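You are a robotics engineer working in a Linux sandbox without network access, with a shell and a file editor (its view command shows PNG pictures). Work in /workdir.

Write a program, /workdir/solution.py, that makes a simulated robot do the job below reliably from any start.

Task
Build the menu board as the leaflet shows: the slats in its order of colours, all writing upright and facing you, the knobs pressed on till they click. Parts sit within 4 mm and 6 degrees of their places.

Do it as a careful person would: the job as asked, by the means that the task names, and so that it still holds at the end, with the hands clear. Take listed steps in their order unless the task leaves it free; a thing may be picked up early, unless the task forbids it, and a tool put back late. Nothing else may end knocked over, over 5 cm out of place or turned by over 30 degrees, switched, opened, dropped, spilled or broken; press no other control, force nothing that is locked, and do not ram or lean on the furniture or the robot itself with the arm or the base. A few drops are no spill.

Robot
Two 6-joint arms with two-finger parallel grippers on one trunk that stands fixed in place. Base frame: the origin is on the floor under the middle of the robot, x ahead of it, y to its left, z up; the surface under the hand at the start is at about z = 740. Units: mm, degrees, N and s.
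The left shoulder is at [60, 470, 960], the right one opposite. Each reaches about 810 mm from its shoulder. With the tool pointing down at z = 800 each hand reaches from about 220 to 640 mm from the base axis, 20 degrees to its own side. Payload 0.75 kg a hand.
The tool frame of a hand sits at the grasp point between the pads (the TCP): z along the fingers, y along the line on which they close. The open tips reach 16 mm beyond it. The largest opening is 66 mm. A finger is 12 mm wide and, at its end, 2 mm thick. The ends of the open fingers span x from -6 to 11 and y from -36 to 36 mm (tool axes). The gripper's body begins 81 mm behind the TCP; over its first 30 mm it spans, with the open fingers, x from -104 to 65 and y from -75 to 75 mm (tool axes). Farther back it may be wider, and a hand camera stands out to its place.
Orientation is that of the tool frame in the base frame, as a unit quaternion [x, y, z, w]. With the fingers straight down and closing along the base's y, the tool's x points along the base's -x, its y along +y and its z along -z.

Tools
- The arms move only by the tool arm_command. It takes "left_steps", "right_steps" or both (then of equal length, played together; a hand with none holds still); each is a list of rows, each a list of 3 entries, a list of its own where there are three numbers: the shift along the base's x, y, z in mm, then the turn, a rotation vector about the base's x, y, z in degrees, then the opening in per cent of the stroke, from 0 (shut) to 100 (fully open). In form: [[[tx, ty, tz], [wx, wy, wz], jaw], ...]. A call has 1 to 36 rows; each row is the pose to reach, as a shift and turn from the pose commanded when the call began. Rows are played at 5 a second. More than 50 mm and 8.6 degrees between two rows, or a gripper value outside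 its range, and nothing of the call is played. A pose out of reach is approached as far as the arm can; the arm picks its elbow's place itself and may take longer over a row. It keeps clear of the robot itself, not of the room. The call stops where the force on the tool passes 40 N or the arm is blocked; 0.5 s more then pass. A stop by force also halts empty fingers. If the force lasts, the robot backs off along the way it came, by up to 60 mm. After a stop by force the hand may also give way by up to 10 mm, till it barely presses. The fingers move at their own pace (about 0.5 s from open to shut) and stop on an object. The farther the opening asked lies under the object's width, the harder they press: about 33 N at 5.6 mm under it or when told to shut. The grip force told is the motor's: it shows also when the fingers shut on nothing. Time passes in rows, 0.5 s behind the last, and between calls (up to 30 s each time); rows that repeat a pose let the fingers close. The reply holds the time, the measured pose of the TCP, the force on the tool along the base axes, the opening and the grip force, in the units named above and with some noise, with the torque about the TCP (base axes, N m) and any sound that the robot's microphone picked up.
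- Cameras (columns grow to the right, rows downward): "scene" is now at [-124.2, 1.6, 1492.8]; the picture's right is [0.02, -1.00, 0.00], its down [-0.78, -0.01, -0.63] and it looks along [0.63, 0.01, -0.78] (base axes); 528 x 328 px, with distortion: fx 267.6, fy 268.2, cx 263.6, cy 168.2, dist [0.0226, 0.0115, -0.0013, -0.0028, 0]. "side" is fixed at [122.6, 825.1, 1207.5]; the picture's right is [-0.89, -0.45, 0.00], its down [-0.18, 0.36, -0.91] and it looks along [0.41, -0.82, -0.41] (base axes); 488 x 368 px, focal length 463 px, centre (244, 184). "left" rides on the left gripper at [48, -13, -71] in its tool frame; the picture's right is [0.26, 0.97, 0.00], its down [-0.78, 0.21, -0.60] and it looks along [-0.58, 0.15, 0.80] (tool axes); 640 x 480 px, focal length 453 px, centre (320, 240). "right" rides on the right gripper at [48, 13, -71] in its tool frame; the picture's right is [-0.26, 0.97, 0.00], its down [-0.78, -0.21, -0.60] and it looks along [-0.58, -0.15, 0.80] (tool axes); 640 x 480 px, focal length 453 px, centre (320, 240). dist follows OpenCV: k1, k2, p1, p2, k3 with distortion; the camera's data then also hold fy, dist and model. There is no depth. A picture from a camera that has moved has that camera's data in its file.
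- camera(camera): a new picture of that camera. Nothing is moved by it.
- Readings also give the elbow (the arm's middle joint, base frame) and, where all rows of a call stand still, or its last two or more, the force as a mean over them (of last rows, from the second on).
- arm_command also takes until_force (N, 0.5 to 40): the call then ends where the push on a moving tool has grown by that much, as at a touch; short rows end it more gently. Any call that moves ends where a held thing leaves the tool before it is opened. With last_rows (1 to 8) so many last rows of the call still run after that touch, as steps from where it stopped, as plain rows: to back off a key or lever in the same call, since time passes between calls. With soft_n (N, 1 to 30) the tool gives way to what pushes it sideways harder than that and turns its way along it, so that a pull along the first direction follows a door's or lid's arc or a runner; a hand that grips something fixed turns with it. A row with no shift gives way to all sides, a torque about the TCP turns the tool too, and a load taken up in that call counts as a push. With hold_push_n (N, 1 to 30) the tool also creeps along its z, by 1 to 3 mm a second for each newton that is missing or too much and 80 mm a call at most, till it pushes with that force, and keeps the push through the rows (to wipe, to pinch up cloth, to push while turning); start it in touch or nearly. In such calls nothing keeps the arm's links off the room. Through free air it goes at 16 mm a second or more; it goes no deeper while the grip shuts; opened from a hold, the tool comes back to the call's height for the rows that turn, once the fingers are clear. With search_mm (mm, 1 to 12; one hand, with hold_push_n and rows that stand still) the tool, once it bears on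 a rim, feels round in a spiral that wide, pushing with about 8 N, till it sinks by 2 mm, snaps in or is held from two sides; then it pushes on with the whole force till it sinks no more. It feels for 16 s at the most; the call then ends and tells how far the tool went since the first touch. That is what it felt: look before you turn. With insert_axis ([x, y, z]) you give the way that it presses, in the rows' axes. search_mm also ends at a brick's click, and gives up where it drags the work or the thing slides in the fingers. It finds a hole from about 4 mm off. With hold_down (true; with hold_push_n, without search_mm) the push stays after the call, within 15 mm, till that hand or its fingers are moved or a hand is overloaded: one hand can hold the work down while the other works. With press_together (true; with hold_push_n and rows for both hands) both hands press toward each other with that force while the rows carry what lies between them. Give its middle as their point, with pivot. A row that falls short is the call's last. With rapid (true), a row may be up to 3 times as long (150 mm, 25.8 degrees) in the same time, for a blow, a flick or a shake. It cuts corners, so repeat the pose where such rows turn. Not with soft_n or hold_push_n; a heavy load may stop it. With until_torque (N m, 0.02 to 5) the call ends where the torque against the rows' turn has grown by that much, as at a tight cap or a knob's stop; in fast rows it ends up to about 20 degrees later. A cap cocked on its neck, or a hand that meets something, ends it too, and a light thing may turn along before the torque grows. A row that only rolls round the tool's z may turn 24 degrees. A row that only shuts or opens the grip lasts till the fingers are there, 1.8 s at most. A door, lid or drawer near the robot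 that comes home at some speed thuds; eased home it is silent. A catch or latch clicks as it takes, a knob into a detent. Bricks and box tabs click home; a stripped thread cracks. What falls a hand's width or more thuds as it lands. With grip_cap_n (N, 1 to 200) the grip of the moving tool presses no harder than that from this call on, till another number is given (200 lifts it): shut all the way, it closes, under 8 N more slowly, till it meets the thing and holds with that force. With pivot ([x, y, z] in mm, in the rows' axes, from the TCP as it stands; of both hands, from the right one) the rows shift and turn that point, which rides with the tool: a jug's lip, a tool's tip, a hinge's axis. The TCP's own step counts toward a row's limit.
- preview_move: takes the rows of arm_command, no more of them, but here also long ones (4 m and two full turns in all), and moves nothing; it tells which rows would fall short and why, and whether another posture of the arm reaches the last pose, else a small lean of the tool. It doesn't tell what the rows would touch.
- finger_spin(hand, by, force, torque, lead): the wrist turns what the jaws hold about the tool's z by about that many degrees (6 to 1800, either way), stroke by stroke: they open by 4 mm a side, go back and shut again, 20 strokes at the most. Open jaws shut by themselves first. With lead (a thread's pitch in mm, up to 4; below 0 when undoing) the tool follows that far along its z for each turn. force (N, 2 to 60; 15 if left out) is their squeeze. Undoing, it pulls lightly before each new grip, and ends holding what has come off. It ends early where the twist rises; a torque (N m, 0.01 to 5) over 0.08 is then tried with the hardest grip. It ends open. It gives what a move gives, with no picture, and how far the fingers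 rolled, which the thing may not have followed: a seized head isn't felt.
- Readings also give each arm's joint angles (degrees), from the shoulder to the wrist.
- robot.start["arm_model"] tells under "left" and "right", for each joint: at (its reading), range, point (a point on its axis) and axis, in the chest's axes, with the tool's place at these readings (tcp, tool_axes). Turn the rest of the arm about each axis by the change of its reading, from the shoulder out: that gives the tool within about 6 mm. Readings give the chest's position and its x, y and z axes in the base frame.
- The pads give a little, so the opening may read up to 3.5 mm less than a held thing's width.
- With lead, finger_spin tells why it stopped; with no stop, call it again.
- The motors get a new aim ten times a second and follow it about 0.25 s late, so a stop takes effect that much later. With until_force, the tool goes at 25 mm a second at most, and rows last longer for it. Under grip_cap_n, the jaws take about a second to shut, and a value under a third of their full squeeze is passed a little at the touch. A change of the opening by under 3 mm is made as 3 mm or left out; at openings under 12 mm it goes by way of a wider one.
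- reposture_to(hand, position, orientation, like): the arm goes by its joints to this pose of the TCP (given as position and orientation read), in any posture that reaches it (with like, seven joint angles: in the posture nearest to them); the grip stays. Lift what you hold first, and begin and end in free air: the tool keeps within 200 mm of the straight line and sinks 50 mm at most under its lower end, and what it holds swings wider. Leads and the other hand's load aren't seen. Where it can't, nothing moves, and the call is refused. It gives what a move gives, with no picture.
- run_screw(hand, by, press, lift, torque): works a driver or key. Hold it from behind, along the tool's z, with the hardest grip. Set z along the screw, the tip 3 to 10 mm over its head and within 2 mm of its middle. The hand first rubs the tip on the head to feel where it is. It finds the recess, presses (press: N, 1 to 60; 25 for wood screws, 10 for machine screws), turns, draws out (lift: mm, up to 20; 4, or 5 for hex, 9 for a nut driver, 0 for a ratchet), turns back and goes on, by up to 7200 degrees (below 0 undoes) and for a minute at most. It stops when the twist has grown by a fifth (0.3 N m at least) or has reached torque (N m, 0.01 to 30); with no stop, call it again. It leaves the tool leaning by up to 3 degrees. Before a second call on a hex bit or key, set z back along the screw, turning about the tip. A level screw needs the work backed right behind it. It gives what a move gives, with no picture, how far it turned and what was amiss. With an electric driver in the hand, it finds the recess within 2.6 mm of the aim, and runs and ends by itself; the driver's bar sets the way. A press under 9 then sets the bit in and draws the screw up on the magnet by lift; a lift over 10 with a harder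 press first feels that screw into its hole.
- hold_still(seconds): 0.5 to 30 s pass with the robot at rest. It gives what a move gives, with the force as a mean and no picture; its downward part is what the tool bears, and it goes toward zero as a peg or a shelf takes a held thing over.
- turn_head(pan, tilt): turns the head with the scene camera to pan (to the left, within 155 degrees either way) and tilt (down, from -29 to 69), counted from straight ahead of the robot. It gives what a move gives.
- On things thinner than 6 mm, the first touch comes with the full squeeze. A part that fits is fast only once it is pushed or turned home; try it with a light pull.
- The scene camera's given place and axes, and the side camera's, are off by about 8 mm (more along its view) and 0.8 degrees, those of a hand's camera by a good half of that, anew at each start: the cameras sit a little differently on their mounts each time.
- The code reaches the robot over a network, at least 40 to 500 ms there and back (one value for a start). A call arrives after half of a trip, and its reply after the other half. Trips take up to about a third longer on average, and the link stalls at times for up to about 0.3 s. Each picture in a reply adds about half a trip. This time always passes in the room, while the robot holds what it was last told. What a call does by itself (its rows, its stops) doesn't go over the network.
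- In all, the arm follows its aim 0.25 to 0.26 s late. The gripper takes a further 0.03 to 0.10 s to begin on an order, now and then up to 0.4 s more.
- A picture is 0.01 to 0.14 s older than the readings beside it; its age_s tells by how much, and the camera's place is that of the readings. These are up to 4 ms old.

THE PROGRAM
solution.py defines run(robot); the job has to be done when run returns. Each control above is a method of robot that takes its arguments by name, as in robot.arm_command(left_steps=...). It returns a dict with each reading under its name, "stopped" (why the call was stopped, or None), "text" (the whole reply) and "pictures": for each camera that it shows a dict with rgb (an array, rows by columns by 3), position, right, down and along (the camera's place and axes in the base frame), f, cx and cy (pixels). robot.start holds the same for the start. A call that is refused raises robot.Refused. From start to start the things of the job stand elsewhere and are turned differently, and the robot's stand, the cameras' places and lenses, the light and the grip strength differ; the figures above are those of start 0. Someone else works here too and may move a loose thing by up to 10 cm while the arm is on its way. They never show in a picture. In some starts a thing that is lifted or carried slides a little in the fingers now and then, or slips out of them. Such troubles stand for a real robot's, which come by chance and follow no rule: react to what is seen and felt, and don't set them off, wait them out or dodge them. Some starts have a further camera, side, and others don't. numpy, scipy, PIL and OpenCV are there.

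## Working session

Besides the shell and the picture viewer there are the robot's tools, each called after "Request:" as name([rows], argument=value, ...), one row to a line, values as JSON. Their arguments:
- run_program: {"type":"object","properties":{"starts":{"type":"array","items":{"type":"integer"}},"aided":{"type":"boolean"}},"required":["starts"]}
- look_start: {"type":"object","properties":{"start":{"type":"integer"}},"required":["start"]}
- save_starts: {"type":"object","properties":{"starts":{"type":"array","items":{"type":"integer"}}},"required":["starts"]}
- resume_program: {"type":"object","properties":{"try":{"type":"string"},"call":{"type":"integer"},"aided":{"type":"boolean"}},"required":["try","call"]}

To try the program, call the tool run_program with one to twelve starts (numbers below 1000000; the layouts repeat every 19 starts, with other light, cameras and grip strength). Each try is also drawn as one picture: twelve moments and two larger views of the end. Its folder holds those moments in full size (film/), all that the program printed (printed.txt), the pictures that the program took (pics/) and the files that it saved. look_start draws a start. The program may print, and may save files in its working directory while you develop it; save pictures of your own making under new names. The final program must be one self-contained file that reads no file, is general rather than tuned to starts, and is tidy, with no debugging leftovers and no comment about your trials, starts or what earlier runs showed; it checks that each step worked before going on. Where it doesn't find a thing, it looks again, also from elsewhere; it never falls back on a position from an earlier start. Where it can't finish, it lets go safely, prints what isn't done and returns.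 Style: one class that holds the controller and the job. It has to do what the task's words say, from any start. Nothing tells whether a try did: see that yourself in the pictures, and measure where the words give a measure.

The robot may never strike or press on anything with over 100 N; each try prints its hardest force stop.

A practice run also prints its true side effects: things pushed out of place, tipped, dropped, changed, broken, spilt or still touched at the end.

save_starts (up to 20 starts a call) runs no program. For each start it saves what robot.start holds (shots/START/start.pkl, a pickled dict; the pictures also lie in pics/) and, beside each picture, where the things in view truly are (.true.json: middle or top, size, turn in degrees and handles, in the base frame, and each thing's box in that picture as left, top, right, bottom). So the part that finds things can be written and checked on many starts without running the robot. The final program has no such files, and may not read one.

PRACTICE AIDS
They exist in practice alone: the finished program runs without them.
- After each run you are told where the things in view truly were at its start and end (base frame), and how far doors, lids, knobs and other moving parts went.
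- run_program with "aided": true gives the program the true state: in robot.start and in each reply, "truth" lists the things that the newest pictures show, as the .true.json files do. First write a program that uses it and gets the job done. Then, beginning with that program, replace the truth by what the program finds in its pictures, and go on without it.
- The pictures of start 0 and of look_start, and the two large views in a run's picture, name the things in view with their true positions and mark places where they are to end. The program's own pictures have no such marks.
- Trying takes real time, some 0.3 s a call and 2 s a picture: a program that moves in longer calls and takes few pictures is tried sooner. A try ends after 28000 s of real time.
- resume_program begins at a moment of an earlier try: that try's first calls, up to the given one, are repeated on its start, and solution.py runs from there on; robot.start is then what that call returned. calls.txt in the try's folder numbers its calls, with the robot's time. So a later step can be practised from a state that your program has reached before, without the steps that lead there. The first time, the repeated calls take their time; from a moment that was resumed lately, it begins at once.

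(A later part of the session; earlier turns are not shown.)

View /workdir/runs/039_start64/film.png

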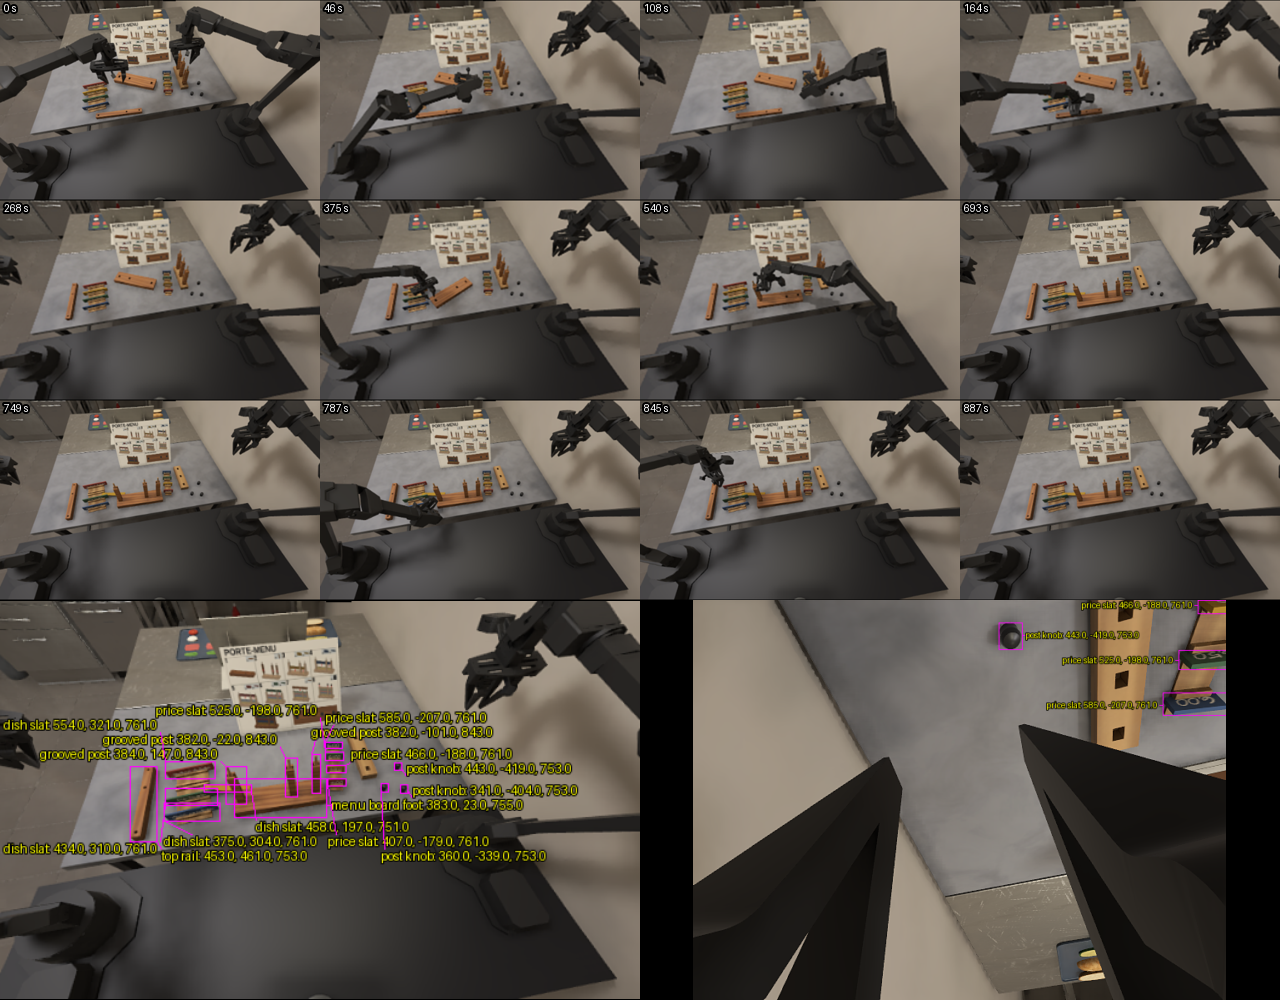

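View /workdir/runs/039_start66/film.png

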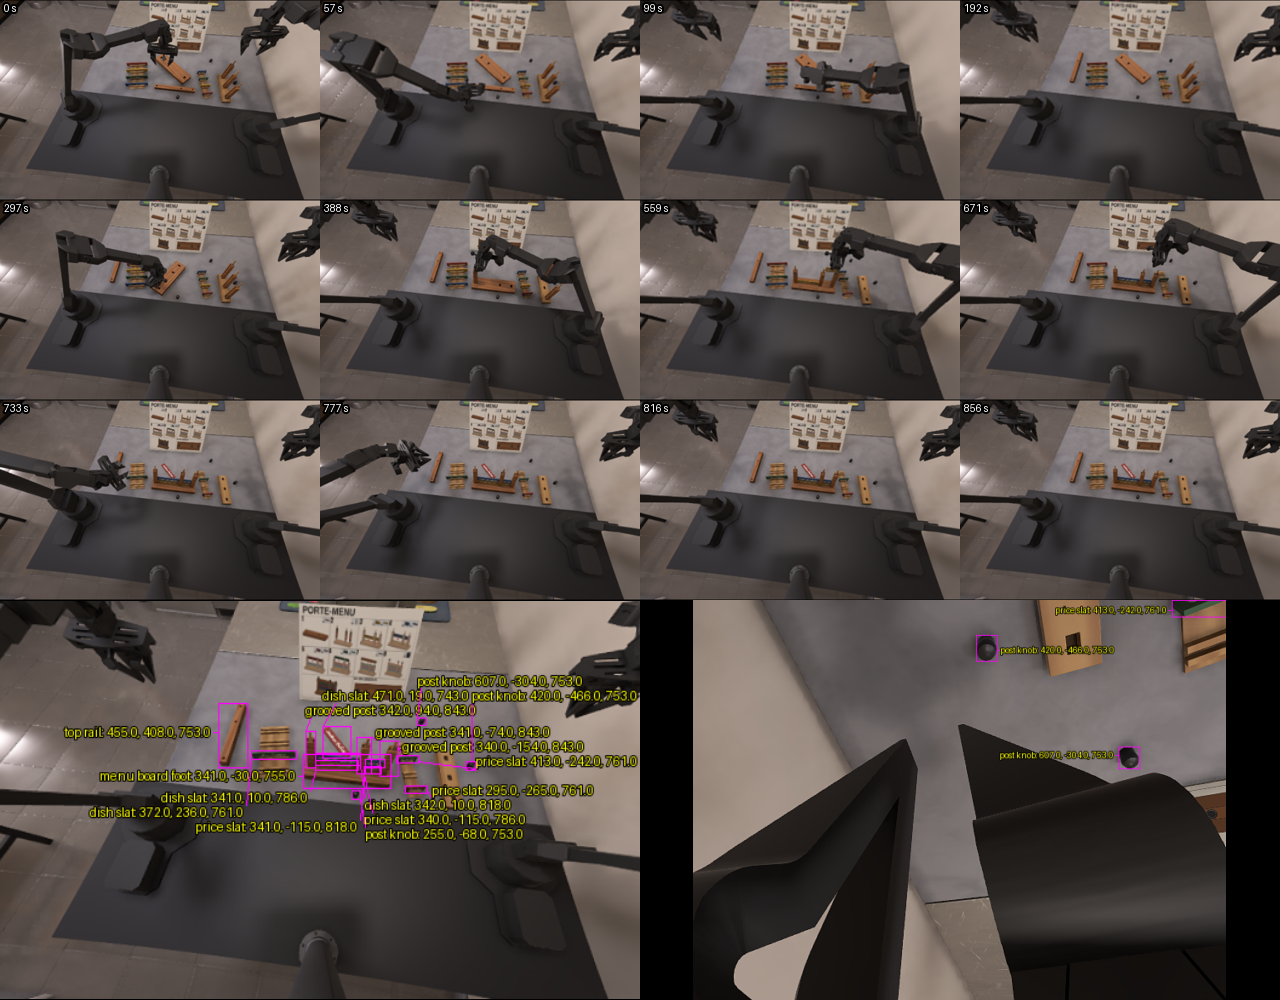

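```bash
cd /workdir; ls runs/039_start64 runs/039_start64/film; head -5 runs/039_start64/calls.txt; grep -n -v "arm_command$\|camera$\|hold_still$" runs/039_start6[146]/calls.txt | head -20; ls runs/039_start64/pics | wc -l
```

```text
runs/039_start64:
calls.txt
film
film.png
pics
printed.txt
solution.py

runs/039_start64/film:
00_0s.png
01_46s.png
02_108s.png
03_164s.png
04_268s.png
05_375s.png
06_540s.png
07_693s.png
08_749s.png
09_787s.png
10_845s.png
11_887s.png
1 1.0 s reposture_to
2 2.4 s hold_still
3 2.6 s camera
4 4.0 s reposture_to
5 5.3 s hold_still
runs/039_start61/calls.txt:1:1 0.9 s reposture_to
runs/039_start61/calls.txt:4:4 3.5 s reposture_to
runs/039_start61/calls.txt:99:99 246.7 s reposture_to
runs/039_start61/calls.txt:100:100 247.7 s reposture_to
runs/039_start61/calls.txt:122:122 322.6 s reposture_to
runs/039_start61/calls.txt:124:124 325.2 s reposture_to
runs/039_start64/calls.txt:1:1 1.0 s reposture_to
runs/039_start64/calls.txt:4:4 4.0 s reposture_to
runs/039_start64/calls.txt:65:65 174.6 s reposture_to
runs/039_start64/calls.txt:66:66 175.7 s reposture_to
runs/039_start64/calls.txt:333:333 687.8 s reposture_to
runs/039_start64/calls.txt:334:334 688.9 s reposture_to
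runs/039_start64/calls.txt:345:345 714.1 s reposture_to
runs/039_start64/calls.txt:346:346 715.2 s reposture_to
runs/039_start64/calls.txt:358:358 742.4 s reposture_to
runs/039_start64/calls.txt:359:359 743.5 s reposture_to
runs/039_start64/calls.txt:370:370 771.2 s reposture_to
runs/039_start64/calls.txt:371:371 772.3 s reposture_to
runs/039_start64/calls.txt:384:384 803.5 s reposture_to
runs/039_start64/calls.txt:385:385 804.6 s reposture_to
238
```

```bash
cd /workdir; cat dev/sheet.py; sed -n 312,336p runs/039_start64/calls.txt; grep -n reposture runs/039_start66/calls.txt | head -5; cat > /tmp/pp.py <<'F'
import sys,glob,os
def pics(run):
    d='/workdir/runs/'+run
    calls=[int(l.split()[0]) for l in open(d+'/calls.txt') if l.split()[-1]=='camera']
    fs=sorted((f for f in glob.glob(d+'/pics/*.png') if not os.path.basename(f).startswith('000_')),key=lambda f:int(os.path.basename(f).split('_')[0]))
    return dict(zip(calls,fs))
import cv2,numpy as np
p=pics(sys.argv[1]);a,b=int(sys.argv[2]),int(sys.argv[3]);ims=[]
for c,f in p.items():
    if a<=c<=b:
        im=cv2.resize(cv2.imread(f),(533,400));cv2.putText(im,'%d %s'%(c,os.path.basename(f)),(5,18),0,.55,(0,255,255),2);ims.append(im)
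ims=ims[:12];ims+=[np.zeros_like(ims[0])]*(-len(ims)%3)
cv2.imwrite(sys.argv[4],np.vstack([np.hstack(ims[i:i+3]) for i in range(0,len(ims),3)]))
F
cp /tmp/pp.py dev/pp.py; python3 dev/pp.py 039_start64 320 356 /tmp/a.png
```

```text
import cv2, numpy as np, sys
def sheet(files, out, cols=3, scale=1.0, labels=None):
    ims=[]
    for i,f in enumerate(files):
        im=cv2.imread(f) if isinstance(f,str) else f
        if im is None: continue
        im=cv2.resize(im,None,fx=scale,fy=scale,interpolation=cv2.INTER_CUBIC if scale>1 else cv2.INTER_AREA)
        t=labels[i] if labels else (f if isinstance(f,str) else str(i))
        cv2.putText(im,t[-40:],(4,14),0,0.45,(0,255,255),1)
        ims.append(im)
    h=max(i.shape[0] for i in ims); w=max(i.shape[1] for i in ims)
    rows=(len(ims)+cols-1)//cols
    S=np.zeros((rows*h,cols*w,3),np.uint8)
    for k,im in enumerate(ims):
        S[k//cols*h:k//cols*h+im.shape[0],k%cols*w:k%cols*w+im.shape[1]]=im
    cv2.imwrite(out,S)
if __name__=='__main__':
    sheet(sys.argv[4:],sys.argv[1],int(sys.argv[2]),float(sys.argv[3]))
312 653.0 s arm_command
313 655.5 s arm_command
314 657.5 s arm_command
315 658.8 s hold_still
316 659.1 s camera
317 659.7 s camera
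318 665.6 s arm_command
319 667.2 s arm_command
320 671.1 s arm_command
321 672.4 s hold_still
322 672.6 s camera
323 674.6 s arm_command
324 675.9 s hold_still
325 676.2 s camera
326 677.9 s arm_command
327 679.1 s arm_command
328 680.9 s arm_command
329 682.7 s arm_command
330 684.0 s hold_still
331 684.3 s camera
332 686.7 s arm_command
333 687.8 s reposture_to
334 688.9 s reposture_to
335 692.5 s arm_command
336 692.8 s camera
1:1 0.9 s reposture_to
4:4 3.1 s reposture_to
422:422 696.4 s reposture_to
423:423 697.2 s reposture_to
434:434 716.3 s reposture_to
```

View /tmp/a.png

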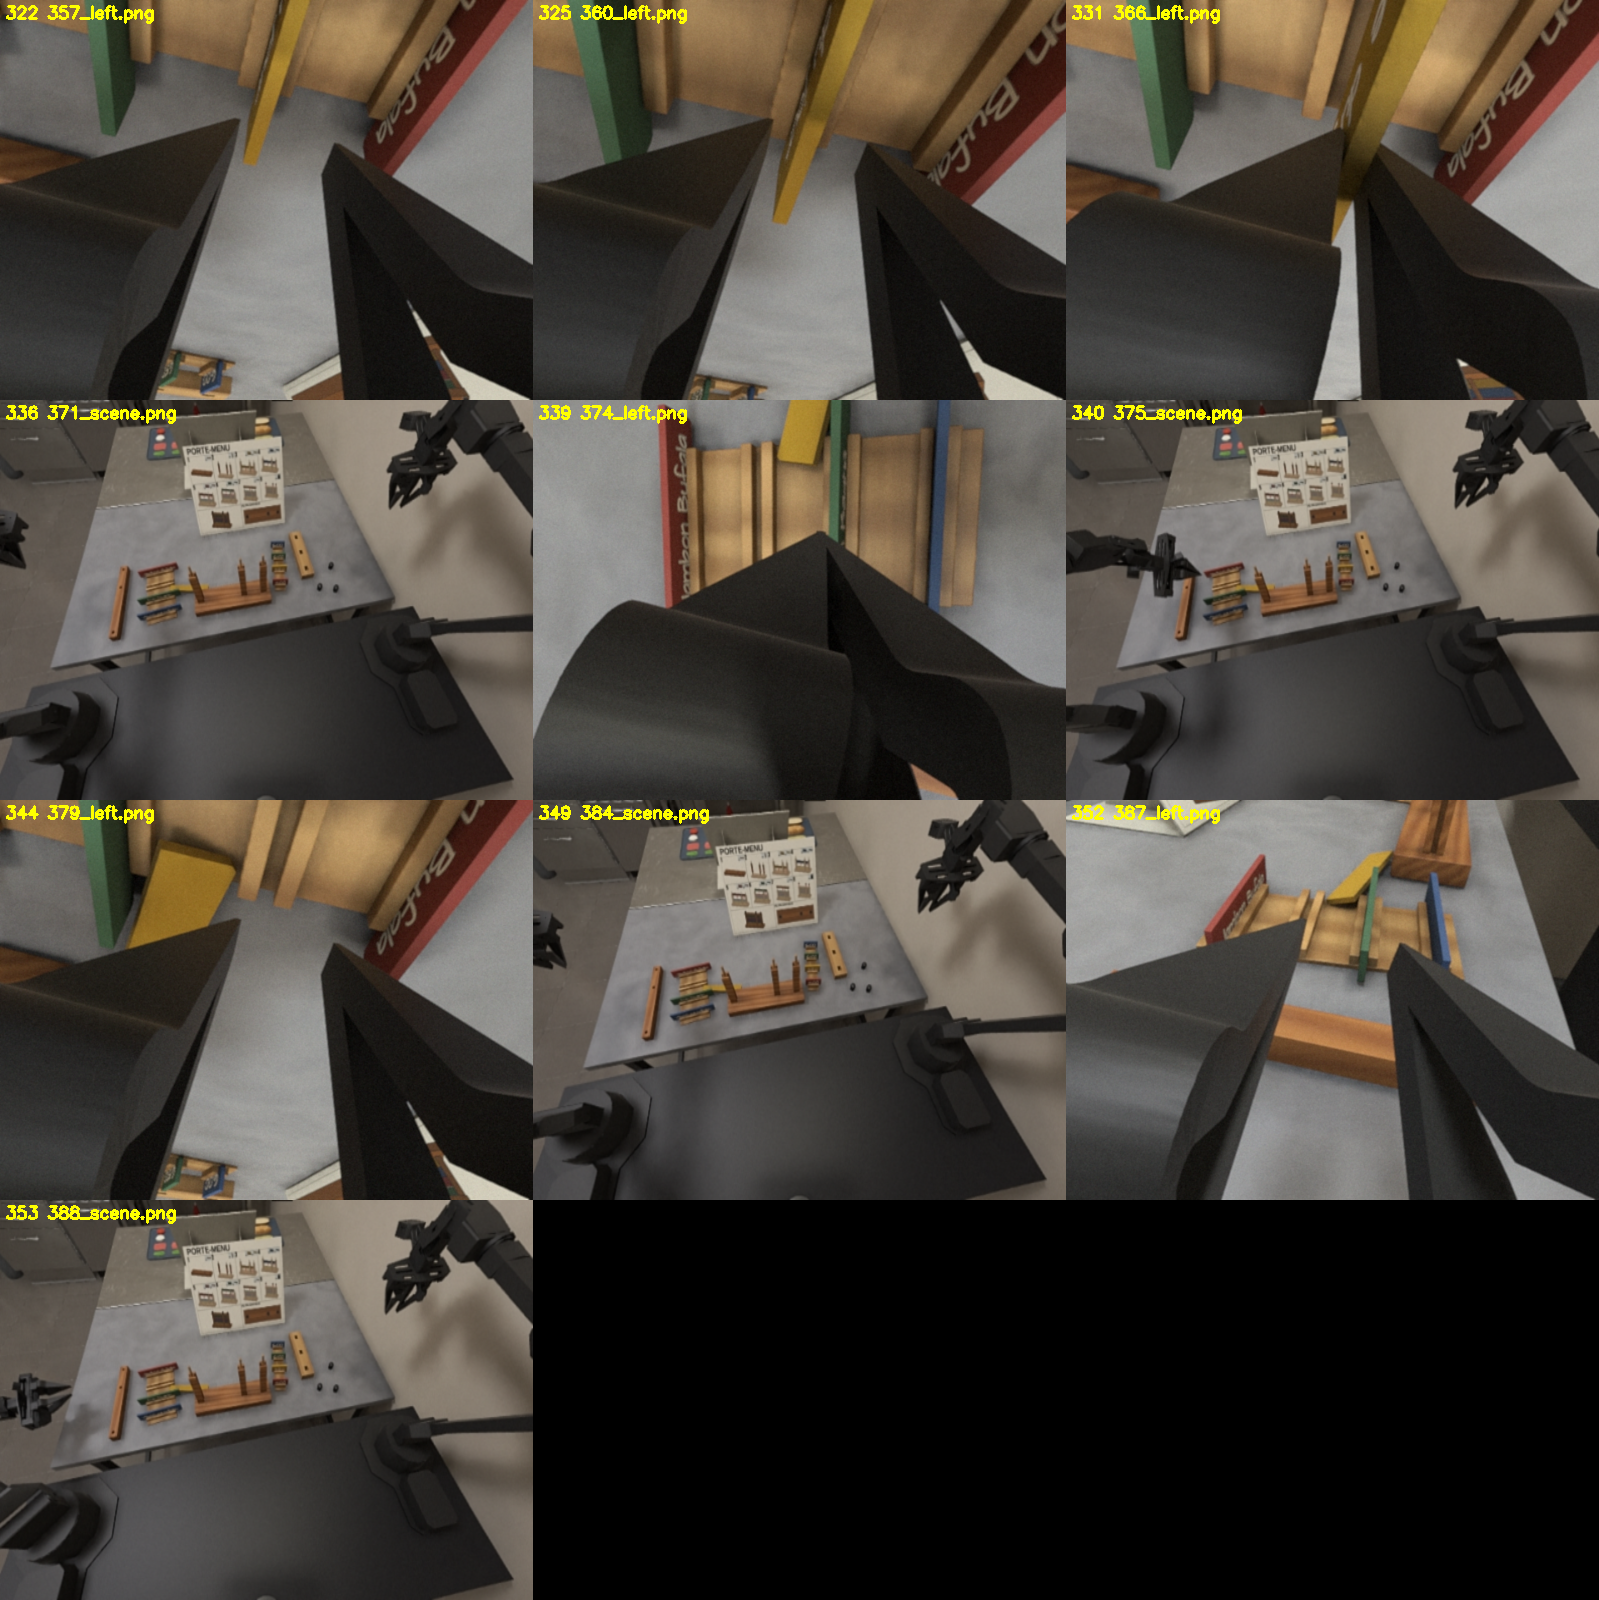

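```bash
cd /workdir; sed -n 88,126p runs/039_start61/calls.txt | tr '\n' ';'; python3 dev/pp.py 039_start61 90 135 /tmp/a.png
```

```text
88 211.7 s arm_command;89 215.3 s arm_command;90 216.4 s hold_still;91 216.6 s camera;92 217.1 s camera;93 240.1 s arm_command;94 241.8 s arm_command;95 243.0 s arm_command;96 244.3 s arm_command;97 245.4 s hold_still;98 245.6 s camera;99 246.7 s reposture_to;100 247.7 s reposture_to;101 255.6 s arm_command;102 255.8 s camera;103 257.0 s camera;104 280.3 s arm_command;105 284.6 s arm_command;106 285.8 s hold_still;107 286.0 s camera;108 287.9 s arm_command;109 289.1 s hold_still;110 289.3 s camera;111 290.8 s arm_command;112 292.1 s arm_command;113 293.8 s arm_command;114 295.5 s arm_command;115 296.6 s hold_still;116 296.8 s camera;117 316.1 s arm_command;118 317.6 s arm_command;119 318.8 s hold_still;120 318.9 s camera;121 321.6 s arm_command;122 322.6 s reposture_to;123 324.3 s arm_command;124 325.2 s reposture_to;125 326.5 s arm_command;126 329.4 s arm_command;
```

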